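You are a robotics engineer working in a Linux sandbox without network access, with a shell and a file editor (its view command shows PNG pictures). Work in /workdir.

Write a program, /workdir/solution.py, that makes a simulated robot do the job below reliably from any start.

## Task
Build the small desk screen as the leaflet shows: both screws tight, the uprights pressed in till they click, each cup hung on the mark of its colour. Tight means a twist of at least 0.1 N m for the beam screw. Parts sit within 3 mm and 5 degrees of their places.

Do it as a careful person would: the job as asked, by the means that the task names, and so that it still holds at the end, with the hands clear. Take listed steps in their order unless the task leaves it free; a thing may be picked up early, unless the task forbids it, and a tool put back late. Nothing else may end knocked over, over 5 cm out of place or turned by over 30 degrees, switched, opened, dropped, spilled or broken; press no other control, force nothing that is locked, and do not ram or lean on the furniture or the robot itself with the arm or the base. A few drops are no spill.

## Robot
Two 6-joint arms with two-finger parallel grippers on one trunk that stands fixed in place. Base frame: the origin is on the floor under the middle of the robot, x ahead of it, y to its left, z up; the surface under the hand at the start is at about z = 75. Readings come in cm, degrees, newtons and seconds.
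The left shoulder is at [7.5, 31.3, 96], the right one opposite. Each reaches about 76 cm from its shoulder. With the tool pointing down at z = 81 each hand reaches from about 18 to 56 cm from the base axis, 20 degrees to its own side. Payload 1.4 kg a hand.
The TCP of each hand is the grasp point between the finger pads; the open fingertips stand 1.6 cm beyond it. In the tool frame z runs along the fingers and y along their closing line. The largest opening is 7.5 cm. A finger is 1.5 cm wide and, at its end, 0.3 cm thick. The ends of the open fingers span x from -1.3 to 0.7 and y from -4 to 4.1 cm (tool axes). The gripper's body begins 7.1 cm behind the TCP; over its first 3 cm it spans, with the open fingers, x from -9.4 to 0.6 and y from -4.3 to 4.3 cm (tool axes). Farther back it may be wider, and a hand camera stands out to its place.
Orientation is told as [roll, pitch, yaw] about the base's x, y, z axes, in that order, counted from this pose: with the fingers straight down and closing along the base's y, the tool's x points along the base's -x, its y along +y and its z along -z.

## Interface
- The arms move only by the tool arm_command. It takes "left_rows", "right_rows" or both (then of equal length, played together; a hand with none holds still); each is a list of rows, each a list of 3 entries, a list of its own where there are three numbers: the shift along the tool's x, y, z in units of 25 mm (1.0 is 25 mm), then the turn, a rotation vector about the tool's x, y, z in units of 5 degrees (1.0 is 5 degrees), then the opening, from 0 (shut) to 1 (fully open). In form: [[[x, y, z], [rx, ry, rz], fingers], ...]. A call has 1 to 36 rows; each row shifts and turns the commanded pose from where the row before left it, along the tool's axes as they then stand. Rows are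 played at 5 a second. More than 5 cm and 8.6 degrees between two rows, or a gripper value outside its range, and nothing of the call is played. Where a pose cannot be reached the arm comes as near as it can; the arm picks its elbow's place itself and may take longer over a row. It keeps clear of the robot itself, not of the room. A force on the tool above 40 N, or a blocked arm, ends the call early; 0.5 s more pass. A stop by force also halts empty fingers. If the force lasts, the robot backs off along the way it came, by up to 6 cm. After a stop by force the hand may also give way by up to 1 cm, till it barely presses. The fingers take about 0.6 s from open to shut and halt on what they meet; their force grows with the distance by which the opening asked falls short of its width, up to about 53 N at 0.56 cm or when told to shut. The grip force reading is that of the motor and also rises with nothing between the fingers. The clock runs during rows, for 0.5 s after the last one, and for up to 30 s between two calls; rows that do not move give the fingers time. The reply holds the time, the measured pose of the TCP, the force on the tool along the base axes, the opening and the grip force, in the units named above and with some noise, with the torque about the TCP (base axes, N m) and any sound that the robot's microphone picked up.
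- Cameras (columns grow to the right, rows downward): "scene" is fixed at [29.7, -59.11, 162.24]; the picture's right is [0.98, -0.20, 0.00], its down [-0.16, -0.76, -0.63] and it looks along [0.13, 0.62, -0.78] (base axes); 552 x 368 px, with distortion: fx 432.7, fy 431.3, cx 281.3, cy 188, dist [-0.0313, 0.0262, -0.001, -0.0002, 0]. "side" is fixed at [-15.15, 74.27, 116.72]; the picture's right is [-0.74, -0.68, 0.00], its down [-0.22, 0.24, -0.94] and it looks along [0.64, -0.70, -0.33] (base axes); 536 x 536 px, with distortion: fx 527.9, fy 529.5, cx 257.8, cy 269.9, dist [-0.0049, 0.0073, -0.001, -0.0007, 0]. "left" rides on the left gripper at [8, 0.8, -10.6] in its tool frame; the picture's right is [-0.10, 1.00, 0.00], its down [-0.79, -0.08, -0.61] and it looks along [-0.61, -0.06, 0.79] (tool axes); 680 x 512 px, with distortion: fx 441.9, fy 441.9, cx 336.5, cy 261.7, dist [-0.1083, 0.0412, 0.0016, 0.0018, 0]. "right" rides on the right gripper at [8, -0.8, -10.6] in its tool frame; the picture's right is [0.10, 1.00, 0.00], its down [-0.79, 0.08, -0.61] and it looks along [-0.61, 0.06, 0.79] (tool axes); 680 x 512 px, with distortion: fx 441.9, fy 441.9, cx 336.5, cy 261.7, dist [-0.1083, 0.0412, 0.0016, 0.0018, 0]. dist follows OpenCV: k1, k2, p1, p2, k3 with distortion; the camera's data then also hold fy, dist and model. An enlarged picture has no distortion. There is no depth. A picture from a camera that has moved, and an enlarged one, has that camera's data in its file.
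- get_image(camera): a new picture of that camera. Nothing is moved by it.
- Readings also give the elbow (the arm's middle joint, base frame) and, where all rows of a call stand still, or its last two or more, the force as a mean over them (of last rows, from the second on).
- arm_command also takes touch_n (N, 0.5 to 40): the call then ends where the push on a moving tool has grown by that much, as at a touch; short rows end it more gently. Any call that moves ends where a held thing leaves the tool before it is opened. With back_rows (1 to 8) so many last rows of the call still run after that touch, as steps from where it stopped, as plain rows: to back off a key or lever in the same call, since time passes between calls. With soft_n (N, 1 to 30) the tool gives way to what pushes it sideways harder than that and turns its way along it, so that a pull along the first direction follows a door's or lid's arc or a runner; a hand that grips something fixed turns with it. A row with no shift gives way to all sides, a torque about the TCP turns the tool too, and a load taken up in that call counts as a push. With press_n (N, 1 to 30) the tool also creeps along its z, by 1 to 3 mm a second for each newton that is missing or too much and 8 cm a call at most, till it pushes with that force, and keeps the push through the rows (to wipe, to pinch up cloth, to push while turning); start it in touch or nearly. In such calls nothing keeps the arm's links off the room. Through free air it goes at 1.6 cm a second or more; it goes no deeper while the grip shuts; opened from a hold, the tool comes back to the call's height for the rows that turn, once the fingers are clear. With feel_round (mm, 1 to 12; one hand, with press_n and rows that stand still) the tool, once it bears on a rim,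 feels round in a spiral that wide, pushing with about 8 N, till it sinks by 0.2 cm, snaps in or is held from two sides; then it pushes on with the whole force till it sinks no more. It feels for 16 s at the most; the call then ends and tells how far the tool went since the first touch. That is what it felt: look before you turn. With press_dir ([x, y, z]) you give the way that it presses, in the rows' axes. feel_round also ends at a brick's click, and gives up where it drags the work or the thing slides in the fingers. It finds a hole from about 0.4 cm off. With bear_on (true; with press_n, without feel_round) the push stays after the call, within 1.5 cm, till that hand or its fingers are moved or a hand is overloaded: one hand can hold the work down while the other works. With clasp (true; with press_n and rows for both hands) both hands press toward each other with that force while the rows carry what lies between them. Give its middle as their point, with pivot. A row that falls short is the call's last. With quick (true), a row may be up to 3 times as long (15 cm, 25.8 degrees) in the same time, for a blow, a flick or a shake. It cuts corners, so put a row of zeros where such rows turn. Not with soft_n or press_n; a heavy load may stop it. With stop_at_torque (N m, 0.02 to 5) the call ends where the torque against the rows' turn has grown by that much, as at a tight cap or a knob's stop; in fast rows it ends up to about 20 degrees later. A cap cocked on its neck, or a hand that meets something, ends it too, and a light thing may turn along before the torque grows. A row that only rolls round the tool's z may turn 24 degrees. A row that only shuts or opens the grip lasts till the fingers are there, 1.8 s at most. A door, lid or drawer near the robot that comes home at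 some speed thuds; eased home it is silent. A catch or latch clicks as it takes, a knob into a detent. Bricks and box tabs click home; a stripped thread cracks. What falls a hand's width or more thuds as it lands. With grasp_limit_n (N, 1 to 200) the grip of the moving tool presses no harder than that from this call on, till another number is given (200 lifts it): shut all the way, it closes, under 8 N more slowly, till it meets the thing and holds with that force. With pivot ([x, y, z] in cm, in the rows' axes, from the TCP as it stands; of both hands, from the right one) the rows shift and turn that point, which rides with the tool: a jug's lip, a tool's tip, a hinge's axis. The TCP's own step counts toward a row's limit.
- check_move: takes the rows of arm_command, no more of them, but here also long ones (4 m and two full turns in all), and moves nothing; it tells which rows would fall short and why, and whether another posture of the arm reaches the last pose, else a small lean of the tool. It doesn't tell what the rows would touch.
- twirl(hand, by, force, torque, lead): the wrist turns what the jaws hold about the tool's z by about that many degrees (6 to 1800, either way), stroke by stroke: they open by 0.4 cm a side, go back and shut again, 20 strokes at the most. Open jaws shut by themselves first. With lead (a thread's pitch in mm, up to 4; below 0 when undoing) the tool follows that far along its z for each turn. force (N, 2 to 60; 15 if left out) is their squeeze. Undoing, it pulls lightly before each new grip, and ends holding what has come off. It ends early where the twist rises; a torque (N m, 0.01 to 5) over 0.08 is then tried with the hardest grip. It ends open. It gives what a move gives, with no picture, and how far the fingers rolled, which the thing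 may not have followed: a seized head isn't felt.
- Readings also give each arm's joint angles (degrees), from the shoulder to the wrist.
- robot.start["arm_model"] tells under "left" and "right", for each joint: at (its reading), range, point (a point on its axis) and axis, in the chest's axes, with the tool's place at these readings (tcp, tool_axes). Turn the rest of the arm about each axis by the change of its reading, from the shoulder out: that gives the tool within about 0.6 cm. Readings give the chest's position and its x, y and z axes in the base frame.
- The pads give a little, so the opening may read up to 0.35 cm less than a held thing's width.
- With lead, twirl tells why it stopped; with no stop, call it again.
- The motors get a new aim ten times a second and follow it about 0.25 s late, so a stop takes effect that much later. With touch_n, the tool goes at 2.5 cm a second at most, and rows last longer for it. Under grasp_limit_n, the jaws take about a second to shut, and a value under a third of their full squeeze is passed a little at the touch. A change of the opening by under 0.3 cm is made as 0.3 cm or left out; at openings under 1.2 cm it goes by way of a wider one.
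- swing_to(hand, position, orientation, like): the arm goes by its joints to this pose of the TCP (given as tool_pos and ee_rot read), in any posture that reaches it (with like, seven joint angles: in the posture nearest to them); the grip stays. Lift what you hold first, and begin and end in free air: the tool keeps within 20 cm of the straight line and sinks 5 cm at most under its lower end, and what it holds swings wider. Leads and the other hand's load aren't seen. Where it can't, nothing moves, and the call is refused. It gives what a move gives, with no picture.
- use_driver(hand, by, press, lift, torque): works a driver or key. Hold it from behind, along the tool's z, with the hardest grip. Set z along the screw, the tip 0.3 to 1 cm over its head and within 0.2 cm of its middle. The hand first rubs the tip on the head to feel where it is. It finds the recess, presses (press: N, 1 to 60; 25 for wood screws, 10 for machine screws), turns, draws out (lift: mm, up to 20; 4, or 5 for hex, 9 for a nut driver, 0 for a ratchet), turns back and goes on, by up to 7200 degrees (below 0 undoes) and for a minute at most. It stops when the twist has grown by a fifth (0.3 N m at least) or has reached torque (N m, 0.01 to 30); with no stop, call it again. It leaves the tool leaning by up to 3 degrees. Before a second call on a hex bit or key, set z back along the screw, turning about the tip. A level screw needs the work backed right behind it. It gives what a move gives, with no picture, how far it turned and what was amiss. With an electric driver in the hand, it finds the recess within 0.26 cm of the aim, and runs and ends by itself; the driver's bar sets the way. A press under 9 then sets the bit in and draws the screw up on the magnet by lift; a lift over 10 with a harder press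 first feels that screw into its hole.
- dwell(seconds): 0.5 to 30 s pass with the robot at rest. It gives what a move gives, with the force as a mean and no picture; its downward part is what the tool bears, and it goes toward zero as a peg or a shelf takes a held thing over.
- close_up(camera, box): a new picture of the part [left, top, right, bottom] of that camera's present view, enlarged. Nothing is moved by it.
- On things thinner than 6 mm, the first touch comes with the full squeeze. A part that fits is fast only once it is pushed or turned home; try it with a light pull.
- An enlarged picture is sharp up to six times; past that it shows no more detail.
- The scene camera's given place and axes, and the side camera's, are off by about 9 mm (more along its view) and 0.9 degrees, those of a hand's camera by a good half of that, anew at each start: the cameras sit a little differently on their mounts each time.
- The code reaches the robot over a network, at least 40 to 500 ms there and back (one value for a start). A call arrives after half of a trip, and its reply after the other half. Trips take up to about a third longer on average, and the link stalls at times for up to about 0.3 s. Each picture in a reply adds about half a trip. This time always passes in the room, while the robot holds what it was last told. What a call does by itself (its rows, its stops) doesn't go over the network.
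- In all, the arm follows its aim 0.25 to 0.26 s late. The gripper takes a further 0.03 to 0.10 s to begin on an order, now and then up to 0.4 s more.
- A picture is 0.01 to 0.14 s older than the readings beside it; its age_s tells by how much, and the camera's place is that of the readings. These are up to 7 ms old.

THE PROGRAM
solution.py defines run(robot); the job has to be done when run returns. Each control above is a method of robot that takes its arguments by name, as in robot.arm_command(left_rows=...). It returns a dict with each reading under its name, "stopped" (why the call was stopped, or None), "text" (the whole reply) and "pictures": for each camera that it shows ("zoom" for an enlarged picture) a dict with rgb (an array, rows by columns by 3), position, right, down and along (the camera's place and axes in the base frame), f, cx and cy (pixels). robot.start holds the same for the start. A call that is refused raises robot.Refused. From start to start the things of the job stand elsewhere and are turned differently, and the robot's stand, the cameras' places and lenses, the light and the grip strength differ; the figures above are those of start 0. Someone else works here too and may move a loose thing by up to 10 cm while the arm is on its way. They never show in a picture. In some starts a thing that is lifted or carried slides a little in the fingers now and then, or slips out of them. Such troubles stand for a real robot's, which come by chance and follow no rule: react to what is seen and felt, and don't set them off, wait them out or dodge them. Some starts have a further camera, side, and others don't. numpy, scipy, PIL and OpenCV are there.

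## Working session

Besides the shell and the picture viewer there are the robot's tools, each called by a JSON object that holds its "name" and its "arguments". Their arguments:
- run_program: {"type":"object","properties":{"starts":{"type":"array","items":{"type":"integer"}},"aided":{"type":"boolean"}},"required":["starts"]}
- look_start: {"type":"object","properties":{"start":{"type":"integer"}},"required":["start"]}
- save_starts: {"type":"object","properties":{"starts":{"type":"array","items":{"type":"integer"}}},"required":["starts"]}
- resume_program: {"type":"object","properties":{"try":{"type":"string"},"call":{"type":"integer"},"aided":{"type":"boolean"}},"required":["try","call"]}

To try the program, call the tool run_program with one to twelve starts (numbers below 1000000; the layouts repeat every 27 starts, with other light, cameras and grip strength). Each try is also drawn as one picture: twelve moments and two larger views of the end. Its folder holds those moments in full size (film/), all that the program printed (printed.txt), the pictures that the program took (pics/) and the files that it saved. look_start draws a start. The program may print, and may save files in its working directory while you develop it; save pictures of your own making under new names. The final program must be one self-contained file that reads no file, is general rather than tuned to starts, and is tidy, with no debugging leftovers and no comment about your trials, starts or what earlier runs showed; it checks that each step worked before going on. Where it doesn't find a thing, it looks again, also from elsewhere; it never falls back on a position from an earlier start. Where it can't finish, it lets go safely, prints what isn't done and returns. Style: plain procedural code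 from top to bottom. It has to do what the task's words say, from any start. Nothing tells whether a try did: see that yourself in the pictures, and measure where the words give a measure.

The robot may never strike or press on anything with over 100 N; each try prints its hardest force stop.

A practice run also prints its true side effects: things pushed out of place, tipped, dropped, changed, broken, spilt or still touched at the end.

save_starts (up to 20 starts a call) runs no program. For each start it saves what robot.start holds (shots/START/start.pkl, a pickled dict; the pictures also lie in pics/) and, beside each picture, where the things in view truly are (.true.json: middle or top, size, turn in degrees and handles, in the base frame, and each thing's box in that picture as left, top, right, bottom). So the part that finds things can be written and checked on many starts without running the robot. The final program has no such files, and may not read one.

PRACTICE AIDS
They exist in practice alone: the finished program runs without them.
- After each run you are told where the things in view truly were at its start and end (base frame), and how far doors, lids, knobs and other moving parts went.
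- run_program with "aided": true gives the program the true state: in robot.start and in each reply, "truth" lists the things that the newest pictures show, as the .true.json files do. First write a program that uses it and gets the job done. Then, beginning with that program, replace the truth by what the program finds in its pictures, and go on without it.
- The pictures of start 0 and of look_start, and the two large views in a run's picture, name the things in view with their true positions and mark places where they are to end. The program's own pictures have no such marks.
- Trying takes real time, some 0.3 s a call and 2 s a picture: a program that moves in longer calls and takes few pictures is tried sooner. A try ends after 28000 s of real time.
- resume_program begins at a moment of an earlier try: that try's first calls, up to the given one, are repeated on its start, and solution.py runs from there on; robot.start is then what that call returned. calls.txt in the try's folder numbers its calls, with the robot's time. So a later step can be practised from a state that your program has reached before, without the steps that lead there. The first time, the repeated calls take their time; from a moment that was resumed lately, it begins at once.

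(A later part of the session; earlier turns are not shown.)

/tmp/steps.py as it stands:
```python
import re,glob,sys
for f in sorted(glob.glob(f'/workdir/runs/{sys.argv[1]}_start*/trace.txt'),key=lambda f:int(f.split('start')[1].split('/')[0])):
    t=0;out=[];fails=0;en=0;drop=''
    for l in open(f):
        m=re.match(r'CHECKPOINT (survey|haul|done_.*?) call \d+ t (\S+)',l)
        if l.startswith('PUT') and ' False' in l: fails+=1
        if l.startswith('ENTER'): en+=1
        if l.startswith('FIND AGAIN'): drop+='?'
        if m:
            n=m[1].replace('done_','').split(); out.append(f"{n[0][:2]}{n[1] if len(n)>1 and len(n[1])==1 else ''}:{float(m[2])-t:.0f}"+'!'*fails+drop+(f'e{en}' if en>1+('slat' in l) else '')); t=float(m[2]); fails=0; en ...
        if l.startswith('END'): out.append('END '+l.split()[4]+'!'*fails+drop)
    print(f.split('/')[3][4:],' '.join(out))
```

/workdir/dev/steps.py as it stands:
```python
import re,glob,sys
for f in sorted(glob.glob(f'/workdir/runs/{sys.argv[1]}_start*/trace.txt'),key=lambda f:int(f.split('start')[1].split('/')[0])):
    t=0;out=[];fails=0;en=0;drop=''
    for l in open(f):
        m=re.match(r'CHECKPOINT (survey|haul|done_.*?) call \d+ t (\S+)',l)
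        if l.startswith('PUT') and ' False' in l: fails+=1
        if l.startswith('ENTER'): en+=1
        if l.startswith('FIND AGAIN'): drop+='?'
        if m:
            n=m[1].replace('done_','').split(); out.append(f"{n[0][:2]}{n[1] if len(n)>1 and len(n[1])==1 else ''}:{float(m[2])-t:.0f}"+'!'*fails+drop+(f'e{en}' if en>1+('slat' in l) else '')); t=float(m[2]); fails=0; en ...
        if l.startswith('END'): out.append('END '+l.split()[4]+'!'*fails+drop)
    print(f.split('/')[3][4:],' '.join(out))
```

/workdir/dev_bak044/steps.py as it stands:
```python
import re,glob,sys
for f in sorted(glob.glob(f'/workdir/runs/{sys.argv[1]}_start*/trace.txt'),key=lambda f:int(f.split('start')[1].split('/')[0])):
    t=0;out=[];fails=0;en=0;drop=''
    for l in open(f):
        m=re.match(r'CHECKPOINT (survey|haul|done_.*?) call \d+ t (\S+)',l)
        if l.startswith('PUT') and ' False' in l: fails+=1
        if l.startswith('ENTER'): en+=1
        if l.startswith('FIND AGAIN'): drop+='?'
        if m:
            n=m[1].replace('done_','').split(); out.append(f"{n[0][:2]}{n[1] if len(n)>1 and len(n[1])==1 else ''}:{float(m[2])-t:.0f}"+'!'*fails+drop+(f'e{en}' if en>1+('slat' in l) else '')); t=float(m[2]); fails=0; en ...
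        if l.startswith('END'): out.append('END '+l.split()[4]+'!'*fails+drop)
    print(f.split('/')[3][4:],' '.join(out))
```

{"name": "run_program", "arguments": {"starts": [71,72,73,81,82,83,84,85,86,87,88,89], "aided": true}}

```text
start 71: the program ran to its end; ended at 3358 s after 1719 calls; force stops 0; side effects: none; picture: runs/044_start71/film.png
truly, at the start (base frame, cm): screen foot middle [61.4, 5.8, 77.4], turned -90.0 degrees; round spacer middle [64.2, 30.8, 76.5], turned 153.0 degrees; round spacer middle [68.7, 42.3, 76.5], turned -156.0 degrees; short beam middle [41.3, -18.4, 76.2], turned -89.0 degrees; felt slat middle [30.6, 27.1, 77.8], turned -109.0 degrees; felt slat middle [34.2, 25.9, 77.8], turned -109.0 degrees; felt slat middle [27.0, 28.4, 77.8], turned -109.0 degrees; top rail middle [28.8, -13.9, 75.7], turned -73.0 degrees; pen cup middle [50.7, -4.4, 79.4], turned -117.0 degrees; clip cup middle [49.2, -14.7, 77.7], turned -108.0 degrees; note cup middle [54.2, -32.9, 78.4], turned -82.0 degrees; beam screw middle [49.6, 31.3, 77.2], turned 177.0 degrees; grooved upright middle [53.2, 40.6, 84.5], turned -93.0 degrees; grooved upright middle [52.8, 34.6, 84.5], turned -93.0 degrees; slat rest middle [30.6, 27.1, 76.0], turned -109.0 degrees; fittings block middle [51.3, 34.5, 76.1], turned -93.0 degrees
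truly, at the end (base frame, cm): screen foot middle [39.4, 1.7, 77.4], turned -138.0 degrees; round spacer middle [46.8, 8.3, 77.3], turned 135.0 degrees; round spacer middle [31.9, -5.0, 77.3], turned 148.0 degrees; short beam middle [39.3, 1.7, 80.0], turned -138.0 degrees; felt slat middle [39.3, 1.8, 84.1], turned -138.0 degrees; felt slat middle [39.3, 1.6, 88.5], turned -138.0 degrees; felt slat middle [39.4, 1.7, 92.9], turned 42.0 degrees; top rail middle [39.4, 1.8, 96.1], turned -138.0 degrees; pen cup middle [46.0, 10.1, 92.7], turned -138.0 degrees; clip cup middle [38.2, 3.1, 94.5], turned -138.0 degrees; note cup middle [30.5, -4.1, 93.7], turned -138.0 degrees; grooved upright middle [26.5, -9.8, 87.9], turned 42.0 degrees; grooved upright middle [52.1, 13.2, 87.9], turned -139.0 degrees; slat rest middle [30.7, 27.1, 76.0], turned -109.0 degrees; fittings block middle [51.3, 34.5, 76.1], turned -93.0 degrees
The desk screen is built.

start 72: the program ran to its end; ended at 3073 s after 1691 calls; force stops 0; side effects: none; picture: runs/044_start72/film.png
truly, at the start (base frame, cm): screen foot middle [61.5, 7.0, 77.4], turned -90.0 degrees; round spacer middle [64.9, 29.8, 76.5], turned 156.0 degrees; round spacer middle [63.0, 44.7, 76.5], turned 178.0 degrees; short beam middle [41.6, -19.8, 76.2], turned -91.0 degrees; felt slat middle [33.9, 28.1, 77.8], turned -79.0 degrees; felt slat middle [37.7, 28.8, 77.8], turned -79.0 degrees; felt slat middle [30.2, 27.3, 77.8], turned -79.0 degrees; top rail middle [33.1, -17.2, 75.7], turned -99.0 degrees; pen cup middle [49.1, -12.6, 79.4], turned -91.0 degrees; clip cup middle [51.2, -25.1, 77.7], turned -108.0 degrees; note cup middle [50.5, -35.2, 78.4], turned -103.0 degrees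; grooved upright middle [52.3, 44.0, 84.5], turned -87.0 degrees; beam screw middle [50.1, 30.3, 77.2], turned -177.0 degrees; grooved upright middle [52.6, 38.0, 84.5], turned -87.0 degrees; slat rest middle [33.9, 28.1, 76.0], turned -79.0 degrees; fittings block middle [51.1, 37.6, 76.1], turned -87.0 degrees
truly, at the end (base frame, cm): screen foot middle [38.6, 1.4, 77.4], turned -139.0 degrees; round spacer middle [46.1, 8.0, 77.3], turned 121.0 degrees; round spacer middle [31.1, -5.1, 77.3], turned 9.0 degrees; short beam middle [38.6, 1.4, 80.0], turned -139.0 degrees; felt slat middle [38.7, 1.5, 84.1], turned -139.0 degrees; felt slat middle [38.6, 1.4, 88.5], turned 41.0 degrees; felt slat middle [38.5, 1.3, 92.9], turned -139.0 degrees; top rail middle [38.6, 1.5, 96.1], turned -139.0 degrees; pen cup middle [45.5, 9.8, 92.7], turned -139.0 degrees; clip cup middle [37.5, 2.9, 94.5], turned -139.0 degrees; note cup middle [29.6, -4.1, 93.7], turned -139.0 degrees; grooved upright middle [25.5, -9.8, 88.0], turned 41.0 degrees; grooved upright middle [51.6, 12.6, 87.9], turned -140.0 degrees; slat rest middle [33.9, 28.1, 76.0], turned -79.0 degrees; fittings block middle [51.1, 37.6, 76.1], turned -87.0 degrees; cross screwdriver middle [61.8, -28.4, 76.5], turned -104.0 degrees
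The desk screen is built.

start 73: the program ran to its end; ended at 3639 s after 1740 calls; force stops 0; side effects: none; picture: runs/044_start73/film.png
truly, at the start (base frame, cm): screen foot middle [61.9, 6.3, 77.4], turned -89.0 degrees; round spacer middle [65.4, 29.1, 76.5], turned 168.0 degrees; round spacer middle [72.6, 40.0, 76.5], turned 164.0 degrees; short beam middle [43.4, -9.3, 76.2], turned -89.0 degrees; felt slat middle [32.5, 26.3, 77.8], turned -89.0 degrees; felt slat middle [36.3, 26.4, 77.8], turned -89.0 degrees; felt slat middle [28.7, 26.2, 77.8], turned -89.0 degrees; top rail middle [32.8, -13.0, 75.7], turned -105.0 degrees; pen cup middle [50.7, -10.7, 79.4], turned -89.0 degrees; clip cup middle [51.6, -21.4, 77.7], turned -105.0 degrees; note cup middle [53.5, -30.9, 78.4], turned -108.0 degrees; beam screw middle [50.4, 31.2, 77.2], turned -172.0 degrees; grooved upright middle [52.0, 41.1, 84.5], turned -82.0 degrees; beam screw middle [51.0, 27.3, 77.2], turned -172.0 degrees; grooved upright middle [52.9, 35.1, 84.5], turned -82.0 degrees; slat rest middle [32.5, 26.3, 76.0], turned -89.0 degrees
truly, at the end (base frame, cm): screen foot middle [38.4, 2.4, 77.4], turned -135.0 degrees; round spacer middle [45.6, 9.3, 77.3], turned 95.0 degrees; round spacer middle [31.4, -4.7, 77.3], turned 21.0 degrees; short beam middle [38.4, 2.4, 80.0], turned -135.0 degrees; felt slat middle [38.4, 2.4, 84.1], turned 45.0 degrees; felt slat middle [38.3, 2.3, 88.5], turned 45.0 degrees; felt slat middle [38.3, 2.3, 92.9], turned 45.0 degrees; top rail middle [38.4, 2.4, 96.1], turned -135.0 degrees; pen cup middle [44.6, 11.2, 92.7], turned -135.0 degrees; clip cup middle [37.2, 3.7, 94.5], turned -135.0 degrees; note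 cup middle [30.0, -3.8, 93.7], turned -135.0 degrees; beam screw middle [31.3, -4.7, 80.4], turned 71.0 degrees; grooved upright middle [26.2, -9.7, 88.0], turned 45.0 degrees; beam screw middle [45.5, 9.4, 80.4], turned 69.0 degrees; grooved upright middle [50.6, 14.5, 87.9], turned -135.0 degrees; slat rest middle [32.5, 26.2, 76.0], turned -88.0 degrees
The desk screen is built.

start 81: the program ran to its end; ended at 2864 s after 1714 calls; force stops 0; side effects: none; picture: runs/044_start81/film.png
truly, at the start (base frame, cm): screen foot middle [61.5, 7.0, 77.4], turned -90.0 degrees; round spacer middle [72.6, 31.4, 76.5], turned -164.0 degrees; round spacer middle [63.0, 36.3, 76.5], turned -167.0 degrees; short beam middle [42.4, -13.1, 76.2], turned -84.0 degrees; felt slat middle [34.7, 29.9, 77.8], turned -92.0 degrees; felt slat middle [38.5, 29.8, 77.8], turned -92.0 degrees; felt slat middle [30.9, 30.0, 77.8], turned -92.0 degrees; top rail middle [33.5, -12.7, 75.7], turned -92.0 degrees; pen cup middle [53.1, -14.9, 79.4], turned -84.0 degrees; clip cup middle [52.9, -22.2, 77.7], turned -92.0 degrees; note cup middle [52.6, -33.1, 78.4], turned -83.0 degrees; beam screw middle [49.5, 32.5, 77.2], turned 172.0 degrees; grooved upright middle [53.9, 41.5, 84.5], turned -98.0 degrees; beam screw middle [49.0, 28.5, 77.2], turned 172.0 degrees; grooved upright middle [53.0, 35.5, 84.5], turned -98.0 degrees; slat rest middle [34.7, 29.9, 76.0], turned -92.0 degrees
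truly, at the end (base frame, cm): screen foot middle [37.9, 2.7, 77.4], turned -139.0 degrees; round spacer middle [45.4, 9.2, 77.3], turned 92.0 degrees; round spacer middle [30.3, -3.8, 77.3], turned 122.0 degrees; short beam middle [37.9, 2.6, 80.0], turned 41.0 degrees; felt slat middle [37.9, 2.6, 84.1], turned -139.0 degrees; felt slat middle [37.9, 2.5, 88.5], turned -139.0 degrees; felt slat middle [37.8, 2.5, 92.9], turned 41.0 degrees; top rail middle [37.9, 2.7, 96.1], turned -139.0 degrees; pen cup middle [44.7, 10.9, 92.7], turned -139.0 degrees; clip cup middle [36.8, 4.1, 94.5], turned -139.0 degrees; note cup middle [28.9, -3.0, 93.7], turned -139.0 degrees; beam screw middle [30.3, -3.8, 80.4], turned 68.0 degrees; grooved upright middle [24.8, -8.6, 87.9], turned 41.0 degrees; beam screw middle [45.5, 9.2, 80.4], turned 81.0 degrees; grooved upright middle [50.9, 13.8, 88.0], turned -139.0 degrees; slat rest middle [34.7, 29.9, 76.0], turned -92.0 degrees
The desk screen is built.

start 82: the program ran to its end; ended at 2915 s after 1769 calls; force stops 1, the hardest at 40 N; side effects: none; picture: runs/044_start82/film.png
truly, at the start (base frame, cm): screen foot middle [61.5, 7.0, 77.4], turned -90.0 degrees; round spacer middle [72.4, 26.9, 76.5], turned -145.0 degrees; round spacer middle [61.0, 28.6, 76.5], turned -175.0 degrees; short beam middle [40.6, -14.1, 76.2], turned -87.0 degrees; felt slat middle [33.6, 26.3, 77.8], turned -98.0 degrees; felt slat middle [37.4, 25.8, 77.8], turned -98.0 degrees; felt slat middle [29.8, 26.8, 77.8], turned -98.0 degrees; top rail middle [30.8, -11.2, 75.7], turned -103.0 degrees; pen cup middle [49.2, -10.2, 79.4], turned -74.0 degrees; clip cup middle [49.7, -20.4, 77.7], turned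 -70.0 degrees; note cup middle [53.5, -29.9, 78.4], turned -74.0 degrees; beam screw middle [48.8, 26.0, 77.2], turned 179.0 degrees; grooved upright middle [51.9, 35.5, 84.5], turned -91.0 degrees; beam screw middle [48.8, 22.0, 77.2], turned 179.0 degrees; grooved upright middle [51.8, 29.5, 84.5], turned -91.0 degrees; slat rest middle [33.6, 26.3, 76.0], turned -98.0 degrees
truly, at the end (base frame, cm): screen foot middle [38.7, 2.1, 77.4], turned -143.0 degrees; round spacer middle [46.7, 8.0, 77.3], turned -125.0 degrees; round spacer middle [30.7, -4.0, 77.3], turned -104.0 degrees; short beam middle [38.7, 2.1, 80.0], turned -143.0 degrees; felt slat middle [38.6, 2.1, 84.1], turned -143.0 degrees; felt slat middle [38.6, 2.1, 88.5], turned 37.0 degrees; felt slat middle [38.6, 2.0, 92.9], turned -143.0 degrees; top rail middle [38.7, 2.2, 96.1], turned -143.0 degrees; pen cup middle [46.0, 9.9, 92.7], turned -143.0 degrees; clip cup middle [37.7, 3.7, 94.5], turned -143.0 degrees; note cup middle [29.4, -2.8, 93.7], turned -143.0 degrees; beam screw middle [30.7, -3.9, 80.4], turned 74.0 degrees; grooved upright middle [24.9, -8.2, 88.0], turned 38.0 degrees; beam screw middle [46.7, 8.1, 80.4], turned -173.0 degrees; grooved upright middle [52.4, 12.5, 87.9], turned -143.0 degrees; slat rest middle [33.6, 26.3, 76.0], turned -98.0 degrees
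The desk screen is built.

start 83: the program ran to its end; ended at 3092 s after 1740 calls; force stops 0; side effects: none; picture: runs/044_start83/film.png
truly, at the start (base frame, cm): screen foot middle [61.5, 7.0, 77.4], turned -90.0 degrees; round spacer middle [72.6, 29.5, 76.5], turned -151.0 degrees; round spacer middle [59.9, 32.9, 76.5], turned 162.0 degrees; short beam middle [40.9, -20.2, 76.2], turned -86.0 degrees; felt slat middle [34.2, 32.0, 77.8], turned -83.0 degrees; felt slat middle [37.9, 32.5, 77.8], turned -83.0 degrees; felt slat middle [30.4, 31.6, 77.8], turned -83.0 degrees; top rail middle [32.9, -6.9, 75.7], turned -94.0 degrees; pen cup middle [50.9, -9.2, 79.4], turned -81.0 degrees; clip cup middle [51.2, -18.2, 77.7], turned -94.0 degrees; note cup middle [51.1, -32.5, 78.4], turned -89.0 degrees; beam screw middle [49.5, 30.5, 77.2], turned 180.0 degrees; grooved upright middle [52.5, 40.0, 84.5], turned -90.0 degrees; beam screw middle [49.5, 26.5, 77.2], turned 180.0 degrees; grooved upright middle [52.5, 34.0, 84.5], turned -90.0 degrees; slat rest middle [34.2, 32.0, 76.0], turned -83.0 degrees
truly, at the end (base frame, cm): screen foot middle [39.8, 2.1, 77.4], turned -138.0 degrees; round spacer middle [47.1, 8.7, 77.3], turned -129.0 degrees; round spacer middle [32.4, -4.7, 77.3], turned 157.0 degrees; short beam middle [39.7, 2.1, 80.0], turned -138.0 degrees; felt slat middle [39.8, 2.2, 84.1], turned 42.0 degrees; felt slat middle [39.7, 2.0, 88.5], turned 42.0 degrees; felt slat middle [39.7, 2.0, 92.9], turned 42.0 degrees; top rail middle [39.8, 2.1, 96.1], turned -138.0 degrees; pen cup middle [46.3, 10.5, 92.7], turned -138.0 degrees; clip cup middle [38.5, 3.4, 94.5], turned -138.0 degrees; note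 cup middle [31.1, -3.7, 93.7], turned -138.0 degrees; beam screw middle [32.4, -4.7, 80.4], turned 76.0 degrees; grooved upright middle [27.0, -9.5, 88.0], turned 43.0 degrees; beam screw middle [47.2, 8.8, 80.4], turned 69.0 degrees; grooved upright middle [52.4, 13.7, 87.9], turned -138.0 degrees; slat rest middle [34.0, 32.0, 76.0], turned -83.0 degrees
The desk screen is built.

start 84: the program ran to its end; ended at 2970 s after 1854 calls; force stops 1, the hardest at 40 N; side effects: none; picture: runs/044_start84/film.png
truly, at the start (base frame, cm): screen foot middle [61.5, 7.0, 77.4], turned -90.0 degrees; round spacer middle [63.5, 29.6, 76.5], turned 176.0 degrees; round spacer middle [70.5, 43.7, 76.5], turned -171.0 degrees; short beam middle [42.0, -13.3, 76.2], turned -84.0 degrees; felt slat middle [31.5, 28.3, 77.8], turned -91.0 degrees; felt slat middle [35.3, 28.2, 77.8], turned -91.0 degrees; felt slat middle [27.7, 28.4, 77.8], turned -91.0 degrees; top rail middle [29.0, -10.8, 75.7], turned -72.0 degrees; pen cup middle [54.5, -15.0, 79.4], turned -96.0 degrees; clip cup middle [52.4, -22.6, 77.7], turned -96.0 degrees; note cup middle [53.6, -36.0, 78.4], turned -95.0 degrees; beam screw middle [48.4, 30.1, 77.2], turned -177.0 degrees; grooved upright middle [50.9, 39.8, 84.5], turned -87.0 degrees; beam screw middle [48.6, 26.1, 77.2], turned -177.0 degrees; grooved upright middle [51.2, 33.8, 84.5], turned -87.0 degrees; slat rest middle [31.5, 28.3, 76.0], turned -91.0 degrees
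truly, at the end (base frame, cm): screen foot middle [38.5, 2.6, 77.4], turned -134.0 degrees; round spacer middle [45.3, 9.8, 77.3], turned 157.0 degrees; round spacer middle [31.6, -4.7, 77.3], turned 117.0 degrees; short beam middle [38.4, 2.6, 80.0], turned 46.0 degrees; felt slat middle [38.5, 2.7, 84.1], turned 46.0 degrees; felt slat middle [38.4, 2.5, 88.5], turned -134.0 degrees; felt slat middle [38.4, 2.5, 92.9], turned -134.0 degrees; top rail middle [38.4, 2.8, 96.1], turned -133.0 degrees; pen cup middle [44.3, 11.6, 92.7], turned -134.0 degrees; clip cup middle [37.1, 3.9, 94.5], turned -134.0 degrees; note cup middle [30.1, -3.8, 93.7], turned -134.0 degrees; beam screw middle [31.6, -4.6, 80.4], turned 55.0 degrees; grooved upright middle [26.6, -9.8, 87.9], turned 47.0 degrees; beam screw middle [45.4, 9.9, 80.4], turned 57.0 degrees; grooved upright middle [50.2, 15.1, 87.9], turned -134.0 degrees; slat rest middle [31.6, 28.3, 76.0], turned -92.0 degrees
The desk screen is built.

start 85: the program ran to its end; ended at 3084 s after 1752 calls; force stops 0; side effects: none; picture: runs/044_start85/film.png
truly, at the start (base frame, cm): screen foot middle [61.5, 7.0, 77.4], turned -90.0 degrees; round spacer middle [71.1, 33.2, 76.5], turned -178.0 degrees; round spacer middle [60.2, 36.7, 76.5], turned 161.0 degrees; short beam middle [41.7, -14.0, 76.2], turned -93.0 degrees; felt slat middle [34.3, 28.8, 77.8], turned -85.0 degrees; felt slat middle [38.1, 29.1, 77.8], turned -85.0 degrees; felt slat middle [30.5, 28.5, 77.8], turned -85.0 degrees; top rail middle [27.7, -11.8, 75.7], turned -90.0 degrees; pen cup middle [50.4, -11.6, 79.4], turned -80.0 degrees; clip cup middle [50.3, -20.8, 77.7], turned -109.0 degrees; note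 cup middle [50.4, -35.5, 78.4], turned -93.0 degrees; beam screw middle [48.5, 30.3, 77.2], turned 176.0 degrees; grooved upright middle [52.1, 39.5, 84.5], turned -94.0 degrees; beam screw middle [48.2, 26.3, 77.2], turned 176.0 degrees; grooved upright middle [51.7, 33.6, 84.5], turned -94.0 degrees; slat rest middle [34.3, 28.8, 76.0], turned -85.0 degrees
truly, at the end (base frame, cm): screen foot middle [40.3, 3.1, 77.4], turned -137.0 degrees; round spacer middle [47.5, 9.9, 77.3], turned 176.0 degrees; round spacer middle [32.9, -3.7, 77.3], turned -26.0 degrees; short beam middle [40.3, 3.1, 80.0], turned -137.0 degrees; felt slat middle [40.3, 3.1, 84.1], turned 43.0 degrees; felt slat middle [40.2, 3.0, 88.5], turned -137.0 degrees; felt slat middle [40.2, 3.0, 92.9], turned -137.0 degrees; top rail middle [40.3, 3.2, 96.1], turned -137.0 degrees; pen cup middle [46.8, 11.6, 92.7], turned -137.0 degrees; clip cup middle [39.1, 4.5, 94.5], turned -137.0 degrees; note cup middle [31.6, -2.7, 93.7], turned -137.0 degrees; beam screw middle [33.0, -3.8, 80.4], turned 74.0 degrees; grooved upright middle [27.6, -8.6, 88.0], turned 44.0 degrees; beam screw middle [47.6, 9.9, 80.4], turned 61.0 degrees; grooved upright middle [52.9, 14.8, 87.9], turned -137.0 degrees; slat rest middle [34.1, 28.8, 76.0], turned -85.0 degrees
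The desk screen is built.

start 86: the program ran to its end; ended at 2984 s after 1699 calls; force stops 0; side effects: none; picture: runs/044_start86/film.png
truly, at the start (base frame, cm): screen foot middle [61.5, 7.0, 77.4], turned -90.0 degrees; round spacer middle [71.9, 22.7, 76.5], turned 170.0 degrees; round spacer middle [68.2, 43.5, 76.5], turned 163.0 degrees; short beam middle [42.7, -10.3, 76.2], turned -89.0 degrees; felt slat middle [36.3, 29.4, 77.8], turned -86.0 degrees; felt slat middle [40.1, 29.7, 77.8], turned -86.0 degrees; felt slat middle [32.5, 29.1, 77.8], turned -86.0 degrees; top rail middle [34.8, -13.5, 75.7], turned -93.0 degrees; pen cup middle [50.5, -0.1, 79.4], turned -121.0 degrees; clip cup middle [50.9, -22.3, 77.7], turned -99.0 degrees; note cup middle [49.6, -34.7, 78.4], turned -98.0 degrees; beam screw middle [48.3, 26.4, 77.2], turned 178.0 degrees; grooved upright middle [51.7, 35.7, 84.5], turned -92.0 degrees; beam screw middle [48.2, 22.4, 77.2], turned 178.0 degrees; grooved upright middle [51.5, 29.7, 84.5], turned -92.0 degrees; slat rest middle [36.3, 29.4, 76.0], turned -86.0 degrees
truly, at the end (base frame, cm): screen foot middle [39.1, 2.0, 77.4], turned -137.0 degrees; round spacer middle [46.4, 8.8, 77.3], turned -164.0 degrees; round spacer middle [31.8, -4.8, 77.3], turned 22.0 degrees; short beam middle [39.1, 2.1, 80.0], turned -137.0 degrees; felt slat middle [39.1, 2.1, 84.1], turned -137.0 degrees; felt slat middle [39.1, 2.0, 88.5], turned -137.0 degrees; felt slat middle [39.1, 2.0, 92.9], turned 43.0 degrees; top rail middle [39.2, 2.2, 96.1], turned -137.0 degrees; pen cup middle [45.7, 10.8, 92.7], turned -137.0 degrees; clip cup middle [37.9, 3.5, 94.5], turned -137.0 degrees;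 note cup middle [30.4, -3.8, 93.7], turned -137.0 degrees; beam screw middle [31.8, -4.8, 80.4], turned 60.0 degrees; grooved upright middle [26.5, -9.6, 87.9], turned 43.0 degrees; beam screw middle [46.4, 8.8, 80.4], turned 86.0 degrees; grooved upright middle [51.7, 13.8, 88.0], turned -137.0 degrees; slat rest middle [36.3, 29.4, 76.0], turned -86.0 degrees
The desk screen is built.

start 87: the program ran to its end; ended at 3294 s after 1701 calls; force stops 0; side effects: none; picture: runs/044_start87/film.png
truly, at the start (base frame, cm): screen foot middle [61.5, 7.0, 77.4], turned -90.0 degrees; round spacer middle [68.9, 31.1, 76.5], turned 177.0 degrees; round spacer middle [67.5, 44.7, 76.5], turned 146.0 degrees; short beam middle [42.4, -12.0, 76.2], turned -87.0 degrees; felt slat middle [34.3, 27.6, 77.8], turned -109.0 degrees; felt slat middle [37.9, 26.4, 77.8], turned -109.0 degrees; felt slat middle [30.6, 28.8, 77.8], turned -109.0 degrees; top rail middle [27.6, -10.6, 75.7], turned -75.0 degrees; pen cup middle [51.2, -13.7, 79.4], turned -81.0 degrees; clip cup middle [54.7, -26.7, 77.7], turned -89.0 degrees; note cup middle [54.4, -36.3, 78.4], turned -102.0 degrees; beam screw middle [48.5, 34.5, 77.2], turned 177.0 degrees; grooved upright middle [52.0, 43.8, 84.5], turned -93.0 degrees; beam screw middle [48.3, 30.5, 77.2], turned 177.0 degrees; grooved upright middle [51.7, 37.9, 84.5], turned -93.0 degrees; slat rest middle [34.3, 27.6, 76.0], turned -109.0 degrees
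truly, at the end (base frame, cm): screen foot middle [38.5, 2.3, 77.4], turned -139.0 degrees; round spacer middle [46.0, 8.9, 77.3], turned 41.0 degrees; round spacer middle [31.0, -4.3, 77.3], turned -32.0 degrees; short beam middle [38.4, 2.4, 80.0], turned 41.0 degrees; felt slat middle [38.5, 2.4, 84.1], turned -139.0 degrees; felt slat middle [38.4, 2.3, 88.5], turned 41.0 degrees; felt slat middle [38.4, 2.3, 92.9], turned 41.0 degrees; top rail middle [38.5, 2.4, 96.1], turned -139.0 degrees; pen cup middle [45.2, 10.7, 92.7], turned -139.0 degrees; clip cup middle [37.3, 3.8, 94.5], turned -139.0 degrees; note cup middle [29.5, -3.4, 93.7], turned -139.0 degrees; beam screw middle [31.0, -4.3, 80.4], turned 86.0 degrees; grooved upright middle [25.5, -9.0, 88.0], turned 42.0 degrees; beam screw middle [46.0, 8.9, 80.4], turned 57.0 degrees; grooved upright middle [51.3, 13.7, 87.9], turned -138.0 degrees; slat rest middle [34.3, 27.6, 76.0], turned -109.0 degrees
The desk screen is built.

start 88: the program ran to its end; ended at 3306 s after 1826 calls; force stops 0; side effects: none; picture: runs/044_start88/film.png
truly, at the start (base frame, cm): screen foot middle [61.5, 7.0, 77.4], turned -90.0 degrees; round spacer middle [73.5, 24.2, 76.5], turned 179.0 degrees; round spacer middle [72.2, 41.3, 76.5], turned -168.0 degrees; short beam middle [43.4, -13.0, 76.2], turned -88.0 degrees; felt slat middle [37.9, 30.7, 77.8], turned -92.0 degrees; felt slat middle [41.7, 30.5, 77.8], turned -92.0 degrees; felt slat middle [34.1, 30.8, 77.8], turned -92.0 degrees; top rail middle [28.7, -10.3, 75.7], turned -109.0 degrees; pen cup middle [51.3, -13.9, 79.4], turned -88.0 degrees; clip cup middle [51.2, -20.9, 77.7], turned -92.0 degrees; note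 cup middle [52.8, -32.0, 78.4], turned -116.0 degrees; beam screw middle [48.8, 31.4, 77.2], turned -175.0 degrees; grooved upright middle [51.0, 41.2, 84.5], turned -85.0 degrees; beam screw middle [49.2, 27.4, 77.2], turned -175.0 degrees; grooved upright middle [51.5, 35.2, 84.5], turned -85.0 degrees; slat rest middle [37.9, 30.7, 76.0], turned -92.0 degrees
truly, at the end (base frame, cm): screen foot middle [40.2, 2.9, 77.4], turned -140.0 degrees; round spacer middle [47.9, 9.4, 77.3], turned 54.0 degrees; round spacer middle [32.5, -3.4, 77.3], turned 52.0 degrees; short beam middle [40.2, 3.0, 80.0], turned 39.0 degrees; felt slat middle [40.2, 3.0, 84.1], turned -141.0 degrees; felt slat middle [40.2, 2.9, 88.5], turned -141.0 degrees; felt slat middle [40.1, 2.9, 92.9], turned -141.0 degrees; top rail middle [40.3, 3.0, 96.1], turned -140.0 degrees; pen cup middle [47.2, 11.1, 92.7], turned -140.0 degrees; clip cup middle [39.2, 4.5, 94.5], turned -140.0 degrees; note cup middle [31.2, -2.4, 93.7], turned -141.0 degrees; beam screw middle [32.5, -3.4, 80.4], turned 38.0 degrees; grooved upright middle [26.9, -7.9, 87.9], turned 39.0 degrees; beam screw middle [47.9, 9.3, 80.4], turned 51.0 degrees; grooved upright middle [53.5, 13.9, 87.9], turned -141.0 degrees; slat rest middle [37.8, 30.7, 76.0], turned -92.0 degrees
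The desk screen is built.

start 89: the program ran to its end; ended at 3245 s after 1922 calls; force stops 1, the hardest at 40 N; side effects: none; picture: runs/044_start89/film.png
truly, at the start (base frame, cm): screen foot middle [61.5, 7.0, 77.4], turned -90.0 degrees; round spacer middle [62.2, 32.3, 76.5], turned 158.0 degrees; round spacer middle [67.6, 44.8, 76.5], turned 157.0 degrees; short beam middle [42.0, -9.9, 76.2], turned -95.0 degrees; felt slat middle [35.3, 30.0, 77.8], turned -82.0 degrees; felt slat middle [39.1, 30.5, 77.8], turned -82.0 degrees; felt slat middle [31.5, 29.4, 77.8], turned -82.0 degrees; top rail middle [32.8, -17.3, 75.7], turned -84.0 degrees; pen cup middle [51.3, -13.6, 79.4], turned -94.0 degrees; clip cup middle [51.4, -22.8, 77.7], turned -89.0 degrees; note cup middle [53.6, -34.5, 78.4], turned -97.0 degrees; grooved upright middle [51.4, 42.4, 84.5], turned -87.0 degrees; beam screw middle [49.2, 28.7, 77.2], turned -177.0 degrees; grooved upright middle [51.7, 36.4, 84.5], turned -87.0 degrees; slat rest middle [35.3, 30.0, 76.0], turned -82.0 degrees; fittings block middle [50.3, 36.1, 76.1], turned -87.0 degrees
truly, at the end (base frame, cm): screen foot middle [38.0, 3.8, 77.4], turned -137.0 degrees; round spacer middle [45.4, 10.6, 77.3], turned 23.0 degrees; round spacer middle [30.6, -3.0, 77.3], turned -13.0 degrees; short beam middle [38.0, 3.8, 80.0], turned 42.0 degrees; felt slat middle [38.0, 3.8, 84.1], turned 42.0 degrees; felt slat middle [38.0, 3.8, 88.5], turned 42.0 degrees; felt slat middle [38.0, 3.8, 92.9], turned 42.0 degrees; top rail middle [38.1, 3.9, 96.1], turned -137.0 degrees; pen cup middle [44.6, 12.3, 92.7], turned -137.0 degrees; clip cup middle [37.0, 5.3, 94.5], turned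 -137.0 degrees; note cup middle [29.3, -2.0, 93.7], turned -138.0 degrees; grooved upright middle [25.3, -7.8, 87.9], turned 43.0 degrees; beam screw middle [45.3, 10.6, 80.4], turned 33.0 degrees; grooved upright middle [50.7, 15.5, 87.9], turned -137.0 degrees; slat rest middle [35.2, 30.1, 76.0], turned -82.0 degrees; fittings block middle [50.2, 36.1, 76.1], turned -86.0 degrees
The desk screen is built.
```

```bash
cd /workdir/dev && python3 steps.py 044 | cut -c1-250; for d in ../runs/044_start*; do echo $d $(grep -c DROPPED $d/trace.txt) $(grep -c "PUT .* False" $d/trace.txt) $(grep -c Traceback $d/trace.txt); done; cat screw.py
```

```text
start71 su:70 ha:484 sp1:109 sp2:128 be:120 sc1:504 sc2:481 up1:128 up2:161 br:224 be:232 te:224 ra:121 pe:105 cl:126 no:132 END 3356.90
start72 su:123 ha:401 sp1:112 sp2:100 be:111 sc1:426 sc2:411 up1:119 up2:121 br:206 be:198 te:180 ra:158!? pe:136 cl:124 no:137 END 3072.50
start73 su:69 ha:541? sp1:139 sp2:141 be:179 sc1:492 sc2:493 up1:121 up2:187 br:237 be:256 te:233 ra:132 pe:114 cl:146 no:147 END 3637.10
start81 su:54 ha:372? sp1:106 sp2:102 be:102 sc1:421 sc2:423 up1:104 up2:127 br:221 be:192 te:201 ra:104 pe:108 cl:109 no:111 END 2863.80
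start82 su:63 ha:380 sp1:130 sp2:122 be:118 sc1:460 sc2:411 up1:103 up2:118 br:209 be:188 te:124 ra:114 pe:122 cl:112 no:132 END 2914.80
start83 su:79 ha:396 sp1:109 sp2:98 be:108 sc1:413 sc2:439 up1:133 up2:156 br:219 be:182 te:185 ra:198 pe:123 cl:128 no:116 END 3091.70
start84 su:68 ha:393 sp1:105 sp2:107 be:114 sc1:409 sc2:418 up1:111 up2:129 br:230 be:181 te:175 ra:168!? pe:138 cl:109 no:109 END 2970.10
start85 su:63 ha:425 sp1:115 sp2:115 be:112 sc1:479 sc2:433 up1:116 up2:120 br:238e3 be:174 te:180 ra:126 pe:120 cl:136 no:126 END 3082.80
start86 su:54 ha:440 sp1:132 sp2:107 be:112 sc1:413 sc2:403 up1:100 up2:117 br:228e3 be:216 te:192 ra:109 pe:116 cl:119 no:119 END 2983.80
start87 su:62 ha:441 sp1:132 sp2:108 be:118 sc1:491 sc2:477 up1:116 up2:136 br:233 be:226 te:220 ra:135 pe:128 cl:134 no:126 END 3292.60
start88 su:56 ha:488 sp1:149 sp2:130 be:105 sc1:470 sc2:476 up1:134 up2:129 br:225 be:204 te:196 ra:149 pe:132 cl:133 no:121 END 3304.90
start89 su:63 ha:412 sp1:102 sp2:115 be:100 sc1:733!!!!! sc2:395 up1:113 up2:117 br:196 be:229 te:195 ra:120 pe:116 cl:111 no:117 END 3244.00
../runs/044_start71 0 0 0
../runs/044_start72 1 1 0
../runs/044_start73 0 0 0
../runs/044_start81 0 0 0
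../runs/044_start82 0 0 0
../runs/044_start83 0 0 0
../runs/044_start84 1 1 0
../runs/044_start85 0 0 0
../runs/044_start86 0 0 0
../runs/044_start87 0 0 0
../runs/044_start88 0 0 0
../runs/044_start89 0 5 0
from mate import *
# ---------------------------------------------------------------- turning a screw with the fingers
# The tool leans so that its fingertips are right under the wrist, which can then roll it round the screw by itself.

TIGHT, WRIST_DRAG = 0.13, 0.05
LONG_STROKE, SHORT_STROKE = np.array([84, 28, -28, -84]), np.array([84, 66, 48, 30])
RUNNING_TWISTS = []
HEAD_GRASP = grasp_pose((0, 0, 0), 0, 11) @ shift(-0.25, 0, -1.65)


def wrist_stroke(hand, read, rolls):
    """Readings that follow on from read, with the wrist at each of the rolls and the fingertips in their place."""
    pivot, reads = inverse(HEAD_GRASP), []
    goal = (arm_frames(hand, read)[6] @ pivot)[:3, 3]
    for roll in rolls:
        read = np.r_[read[:5], roll]
        for _ in range(4):
            frames = arm_frames(hand, read)
            point = (frames[6] @ pivot)[:3, 3]
            read[3:5] += np.linalg.solve(joint_rates(frames, shift(*point))[:2, 3:5], (goal - point)[:2])
        reads.append(read)
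    return np.array(reads)


def stroke_start(hand, name, height, roll):
    """The tool's pose at which a stroke begins, with the fingertips this high above the beam."""
    head = seat_of(name)[:3, 3] + (height + 0.22) * Z
    out = head - BASE[hand]
    middle = reading_for(hand, flat_pose(*head[:2], np.degrees(np.arctan2(out[1], out[0])), head[2]) @ HEAD_GRASP)[0]
    return arm_frames(hand, wrist_stroke(hand, middle, [roll])[0])[6]


def roll_to(robot, hand, roll, push=0 * Z):
    read = ARM[hand]["read"]
    return track(robot, hand, wrist_stroke(hand, read, np.linspace(read[5], roll, 3 + int(abs(roll - read[5]) / 8))[1:]), push)


def loosen_beam(name):
    """Allow for the beam's having tilted and swung about this screw."""
    spread = carry_over(inverse(SEATS["beam"]) @ SEATS[name]) * [0.05, 0.05, 0.1, 0.5, 2.5, 3.5]
    COVER[SLOT["beam"], SLOT["beam"]] += spread @ spread.T


def beam_is_raised():
    return tip_misses("beam")[:, 2].max() > 0.4


def watch_head(robot, hand, name):
    """Look how far a screw still stands out of the beam, and whether the first one has jolted the beam."""
    loosen(name, [0, 0, 0.05, 0, 0, 0])
    if look(robot, hand, ["foot", "beam", name], small_spot(name))["beam"] < 0.7 and name == SCREWS[0]:
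        loosen_beam(name)
        look(robot, hand, ["beam", "foot", name], small_spot(name))
        trace("BEAM DOUBT", seat_miss("beam"), tip_misses("beam"))  #dbg


def square_beam(robot, name):
    """Guide the beam from side to side between loose fingers, so that an end that rides on its stud drops over it."""
    grasp = best_grasp("beam", seat_of("beam")[None], ROUGH)
    hand = grasp["hand"]
    if grasp["appeal"] > HOPELESS and reach_for(robot, "beam", grasp):
        for aside, spare in ((0, 1.5), (0, 0.3), (0.4, 0.3), (-0.4, 0.3), (0, 0.3), (0, 1.5)):
            set_grip(robot, hand, grasp["width"] + spare)
            glide(robot, hand, seat_of("beam") @ shift(0, aside, 0.5) @ grasp["tool"], 0.1)
        draw_back(robot, hand)
        after_contact(hand)
        loosen_beam(name)
        look(robot, hand, ["beam", "foot"])
        trace("SQUARED", seat_miss("beam"), tip_misses("beam"))  #dbg
        go_home(robot, hand)


def pinch_head(robot, hand, name, roll):
    """Set the fingertips on the beam beside a screw's head, with the wrist at this roll, and shut them."""
    roll_to(robot, hand, roll)
    take_aim(robot, hand)
    watch_head(robot, hand, name)
    goal = stroke_start(hand, name, 0.08, roll)
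    tip = inverse(goal) @ shift(*(goal @ inverse(HEAD_GRASP))[:3, 3])
    settle(robot, hand, goal @ tip, tip, [0.1, 0.1, 0.1, 3, 3, 10], 6)
    play(robot, hand, [rest_aim(hand, ARM[hand]["read"]) + SHOULDER * (FRICTION + 0.6)] * 2)
    set_grip(robot, hand, 0)


def turn_head(robot, hand, name, rolls):
    """Pinch the head and turn it from the first of the rolls to the last; gives the twist that is felt at each of the others."""
    pinch_head(robot, hand, name, rolls[0])
    twists = []
    for roll in rolls[1:]:
        if 0.75 < ARM[hand]["width"] < 1.2 and not ARM[hand]["lost"]:
            reply = roll_to(robot, hand, roll, -3.5 * Z)
            lever = (where(hand) - seat_of(name))[:3, 3] / 100
            twists.append(reply[hand + "_ft_torque"][2] + np.cross(lever, reply[hand + "_ft_force"])[2])
    PLACE[name] = PLACE[name] @ shift(z=-np.clip((rolls[0] - ARM[hand]["read"][5]) / 3600, 0, max(seat_miss(name)[2], 0)))
    trace("STROKE", "h", seat_miss(name)[2], screws_truth(), "w", ARM[hand]["width"], np.array(twists), "head", apply(inverse(where(hand)), seat_of(name)[:3, 3]))  #dbg
    relax(robot, hand)
    set_grip(robot, hand, 2.6)
    take_aim(robot, hand)
    after_contact(hand)
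    return np.array(twists)


def tighten(robot, hand, name):
    """Turn a screw down till its head is on the beam and, in three strokes, resists with more than the twist asked for.

    Where the fingers slip off the low head, they next take it from another side.
    """
    if beam_is_raised():
        square_beam(robot, name)
    ARM[hand]["grip"] = 2.6
    if not travel_to(robot, hand, stroke_start(hand, name, 2.5, LONG_STROKE[0])):
        return False
    watch_head(robot, hand, name)
    glide(robot, hand, stroke_start(hand, name, 0.4, LONG_STROKE[0]), 0.4)
    near, firm, empty = False, 0, 0
    for _ in range(28):
        twists = turn_head(robot, hand, name, SHORT_STROKE - 28 * empty if near else LONG_STROKE)
        empty += not len(twists)
        if seat_miss(name)[2] > 0.2:
            RUNNING_TWISTS.extend(twists)
        elif len(twists) > 1:
            excess = twists.max() - np.median(RUNNING_TWISTS + [WRIST_DRAG])
            firm, near = firm + (excess > TIGHT), excess > 0.6 * TIGHT
        if firm == 3 or empty == 5 or beam_is_raised():
            break
    glide(robot, hand, shift(z=3) @ where(hand), 0.6)
    return firm > 0 and not beam_is_raised()
```

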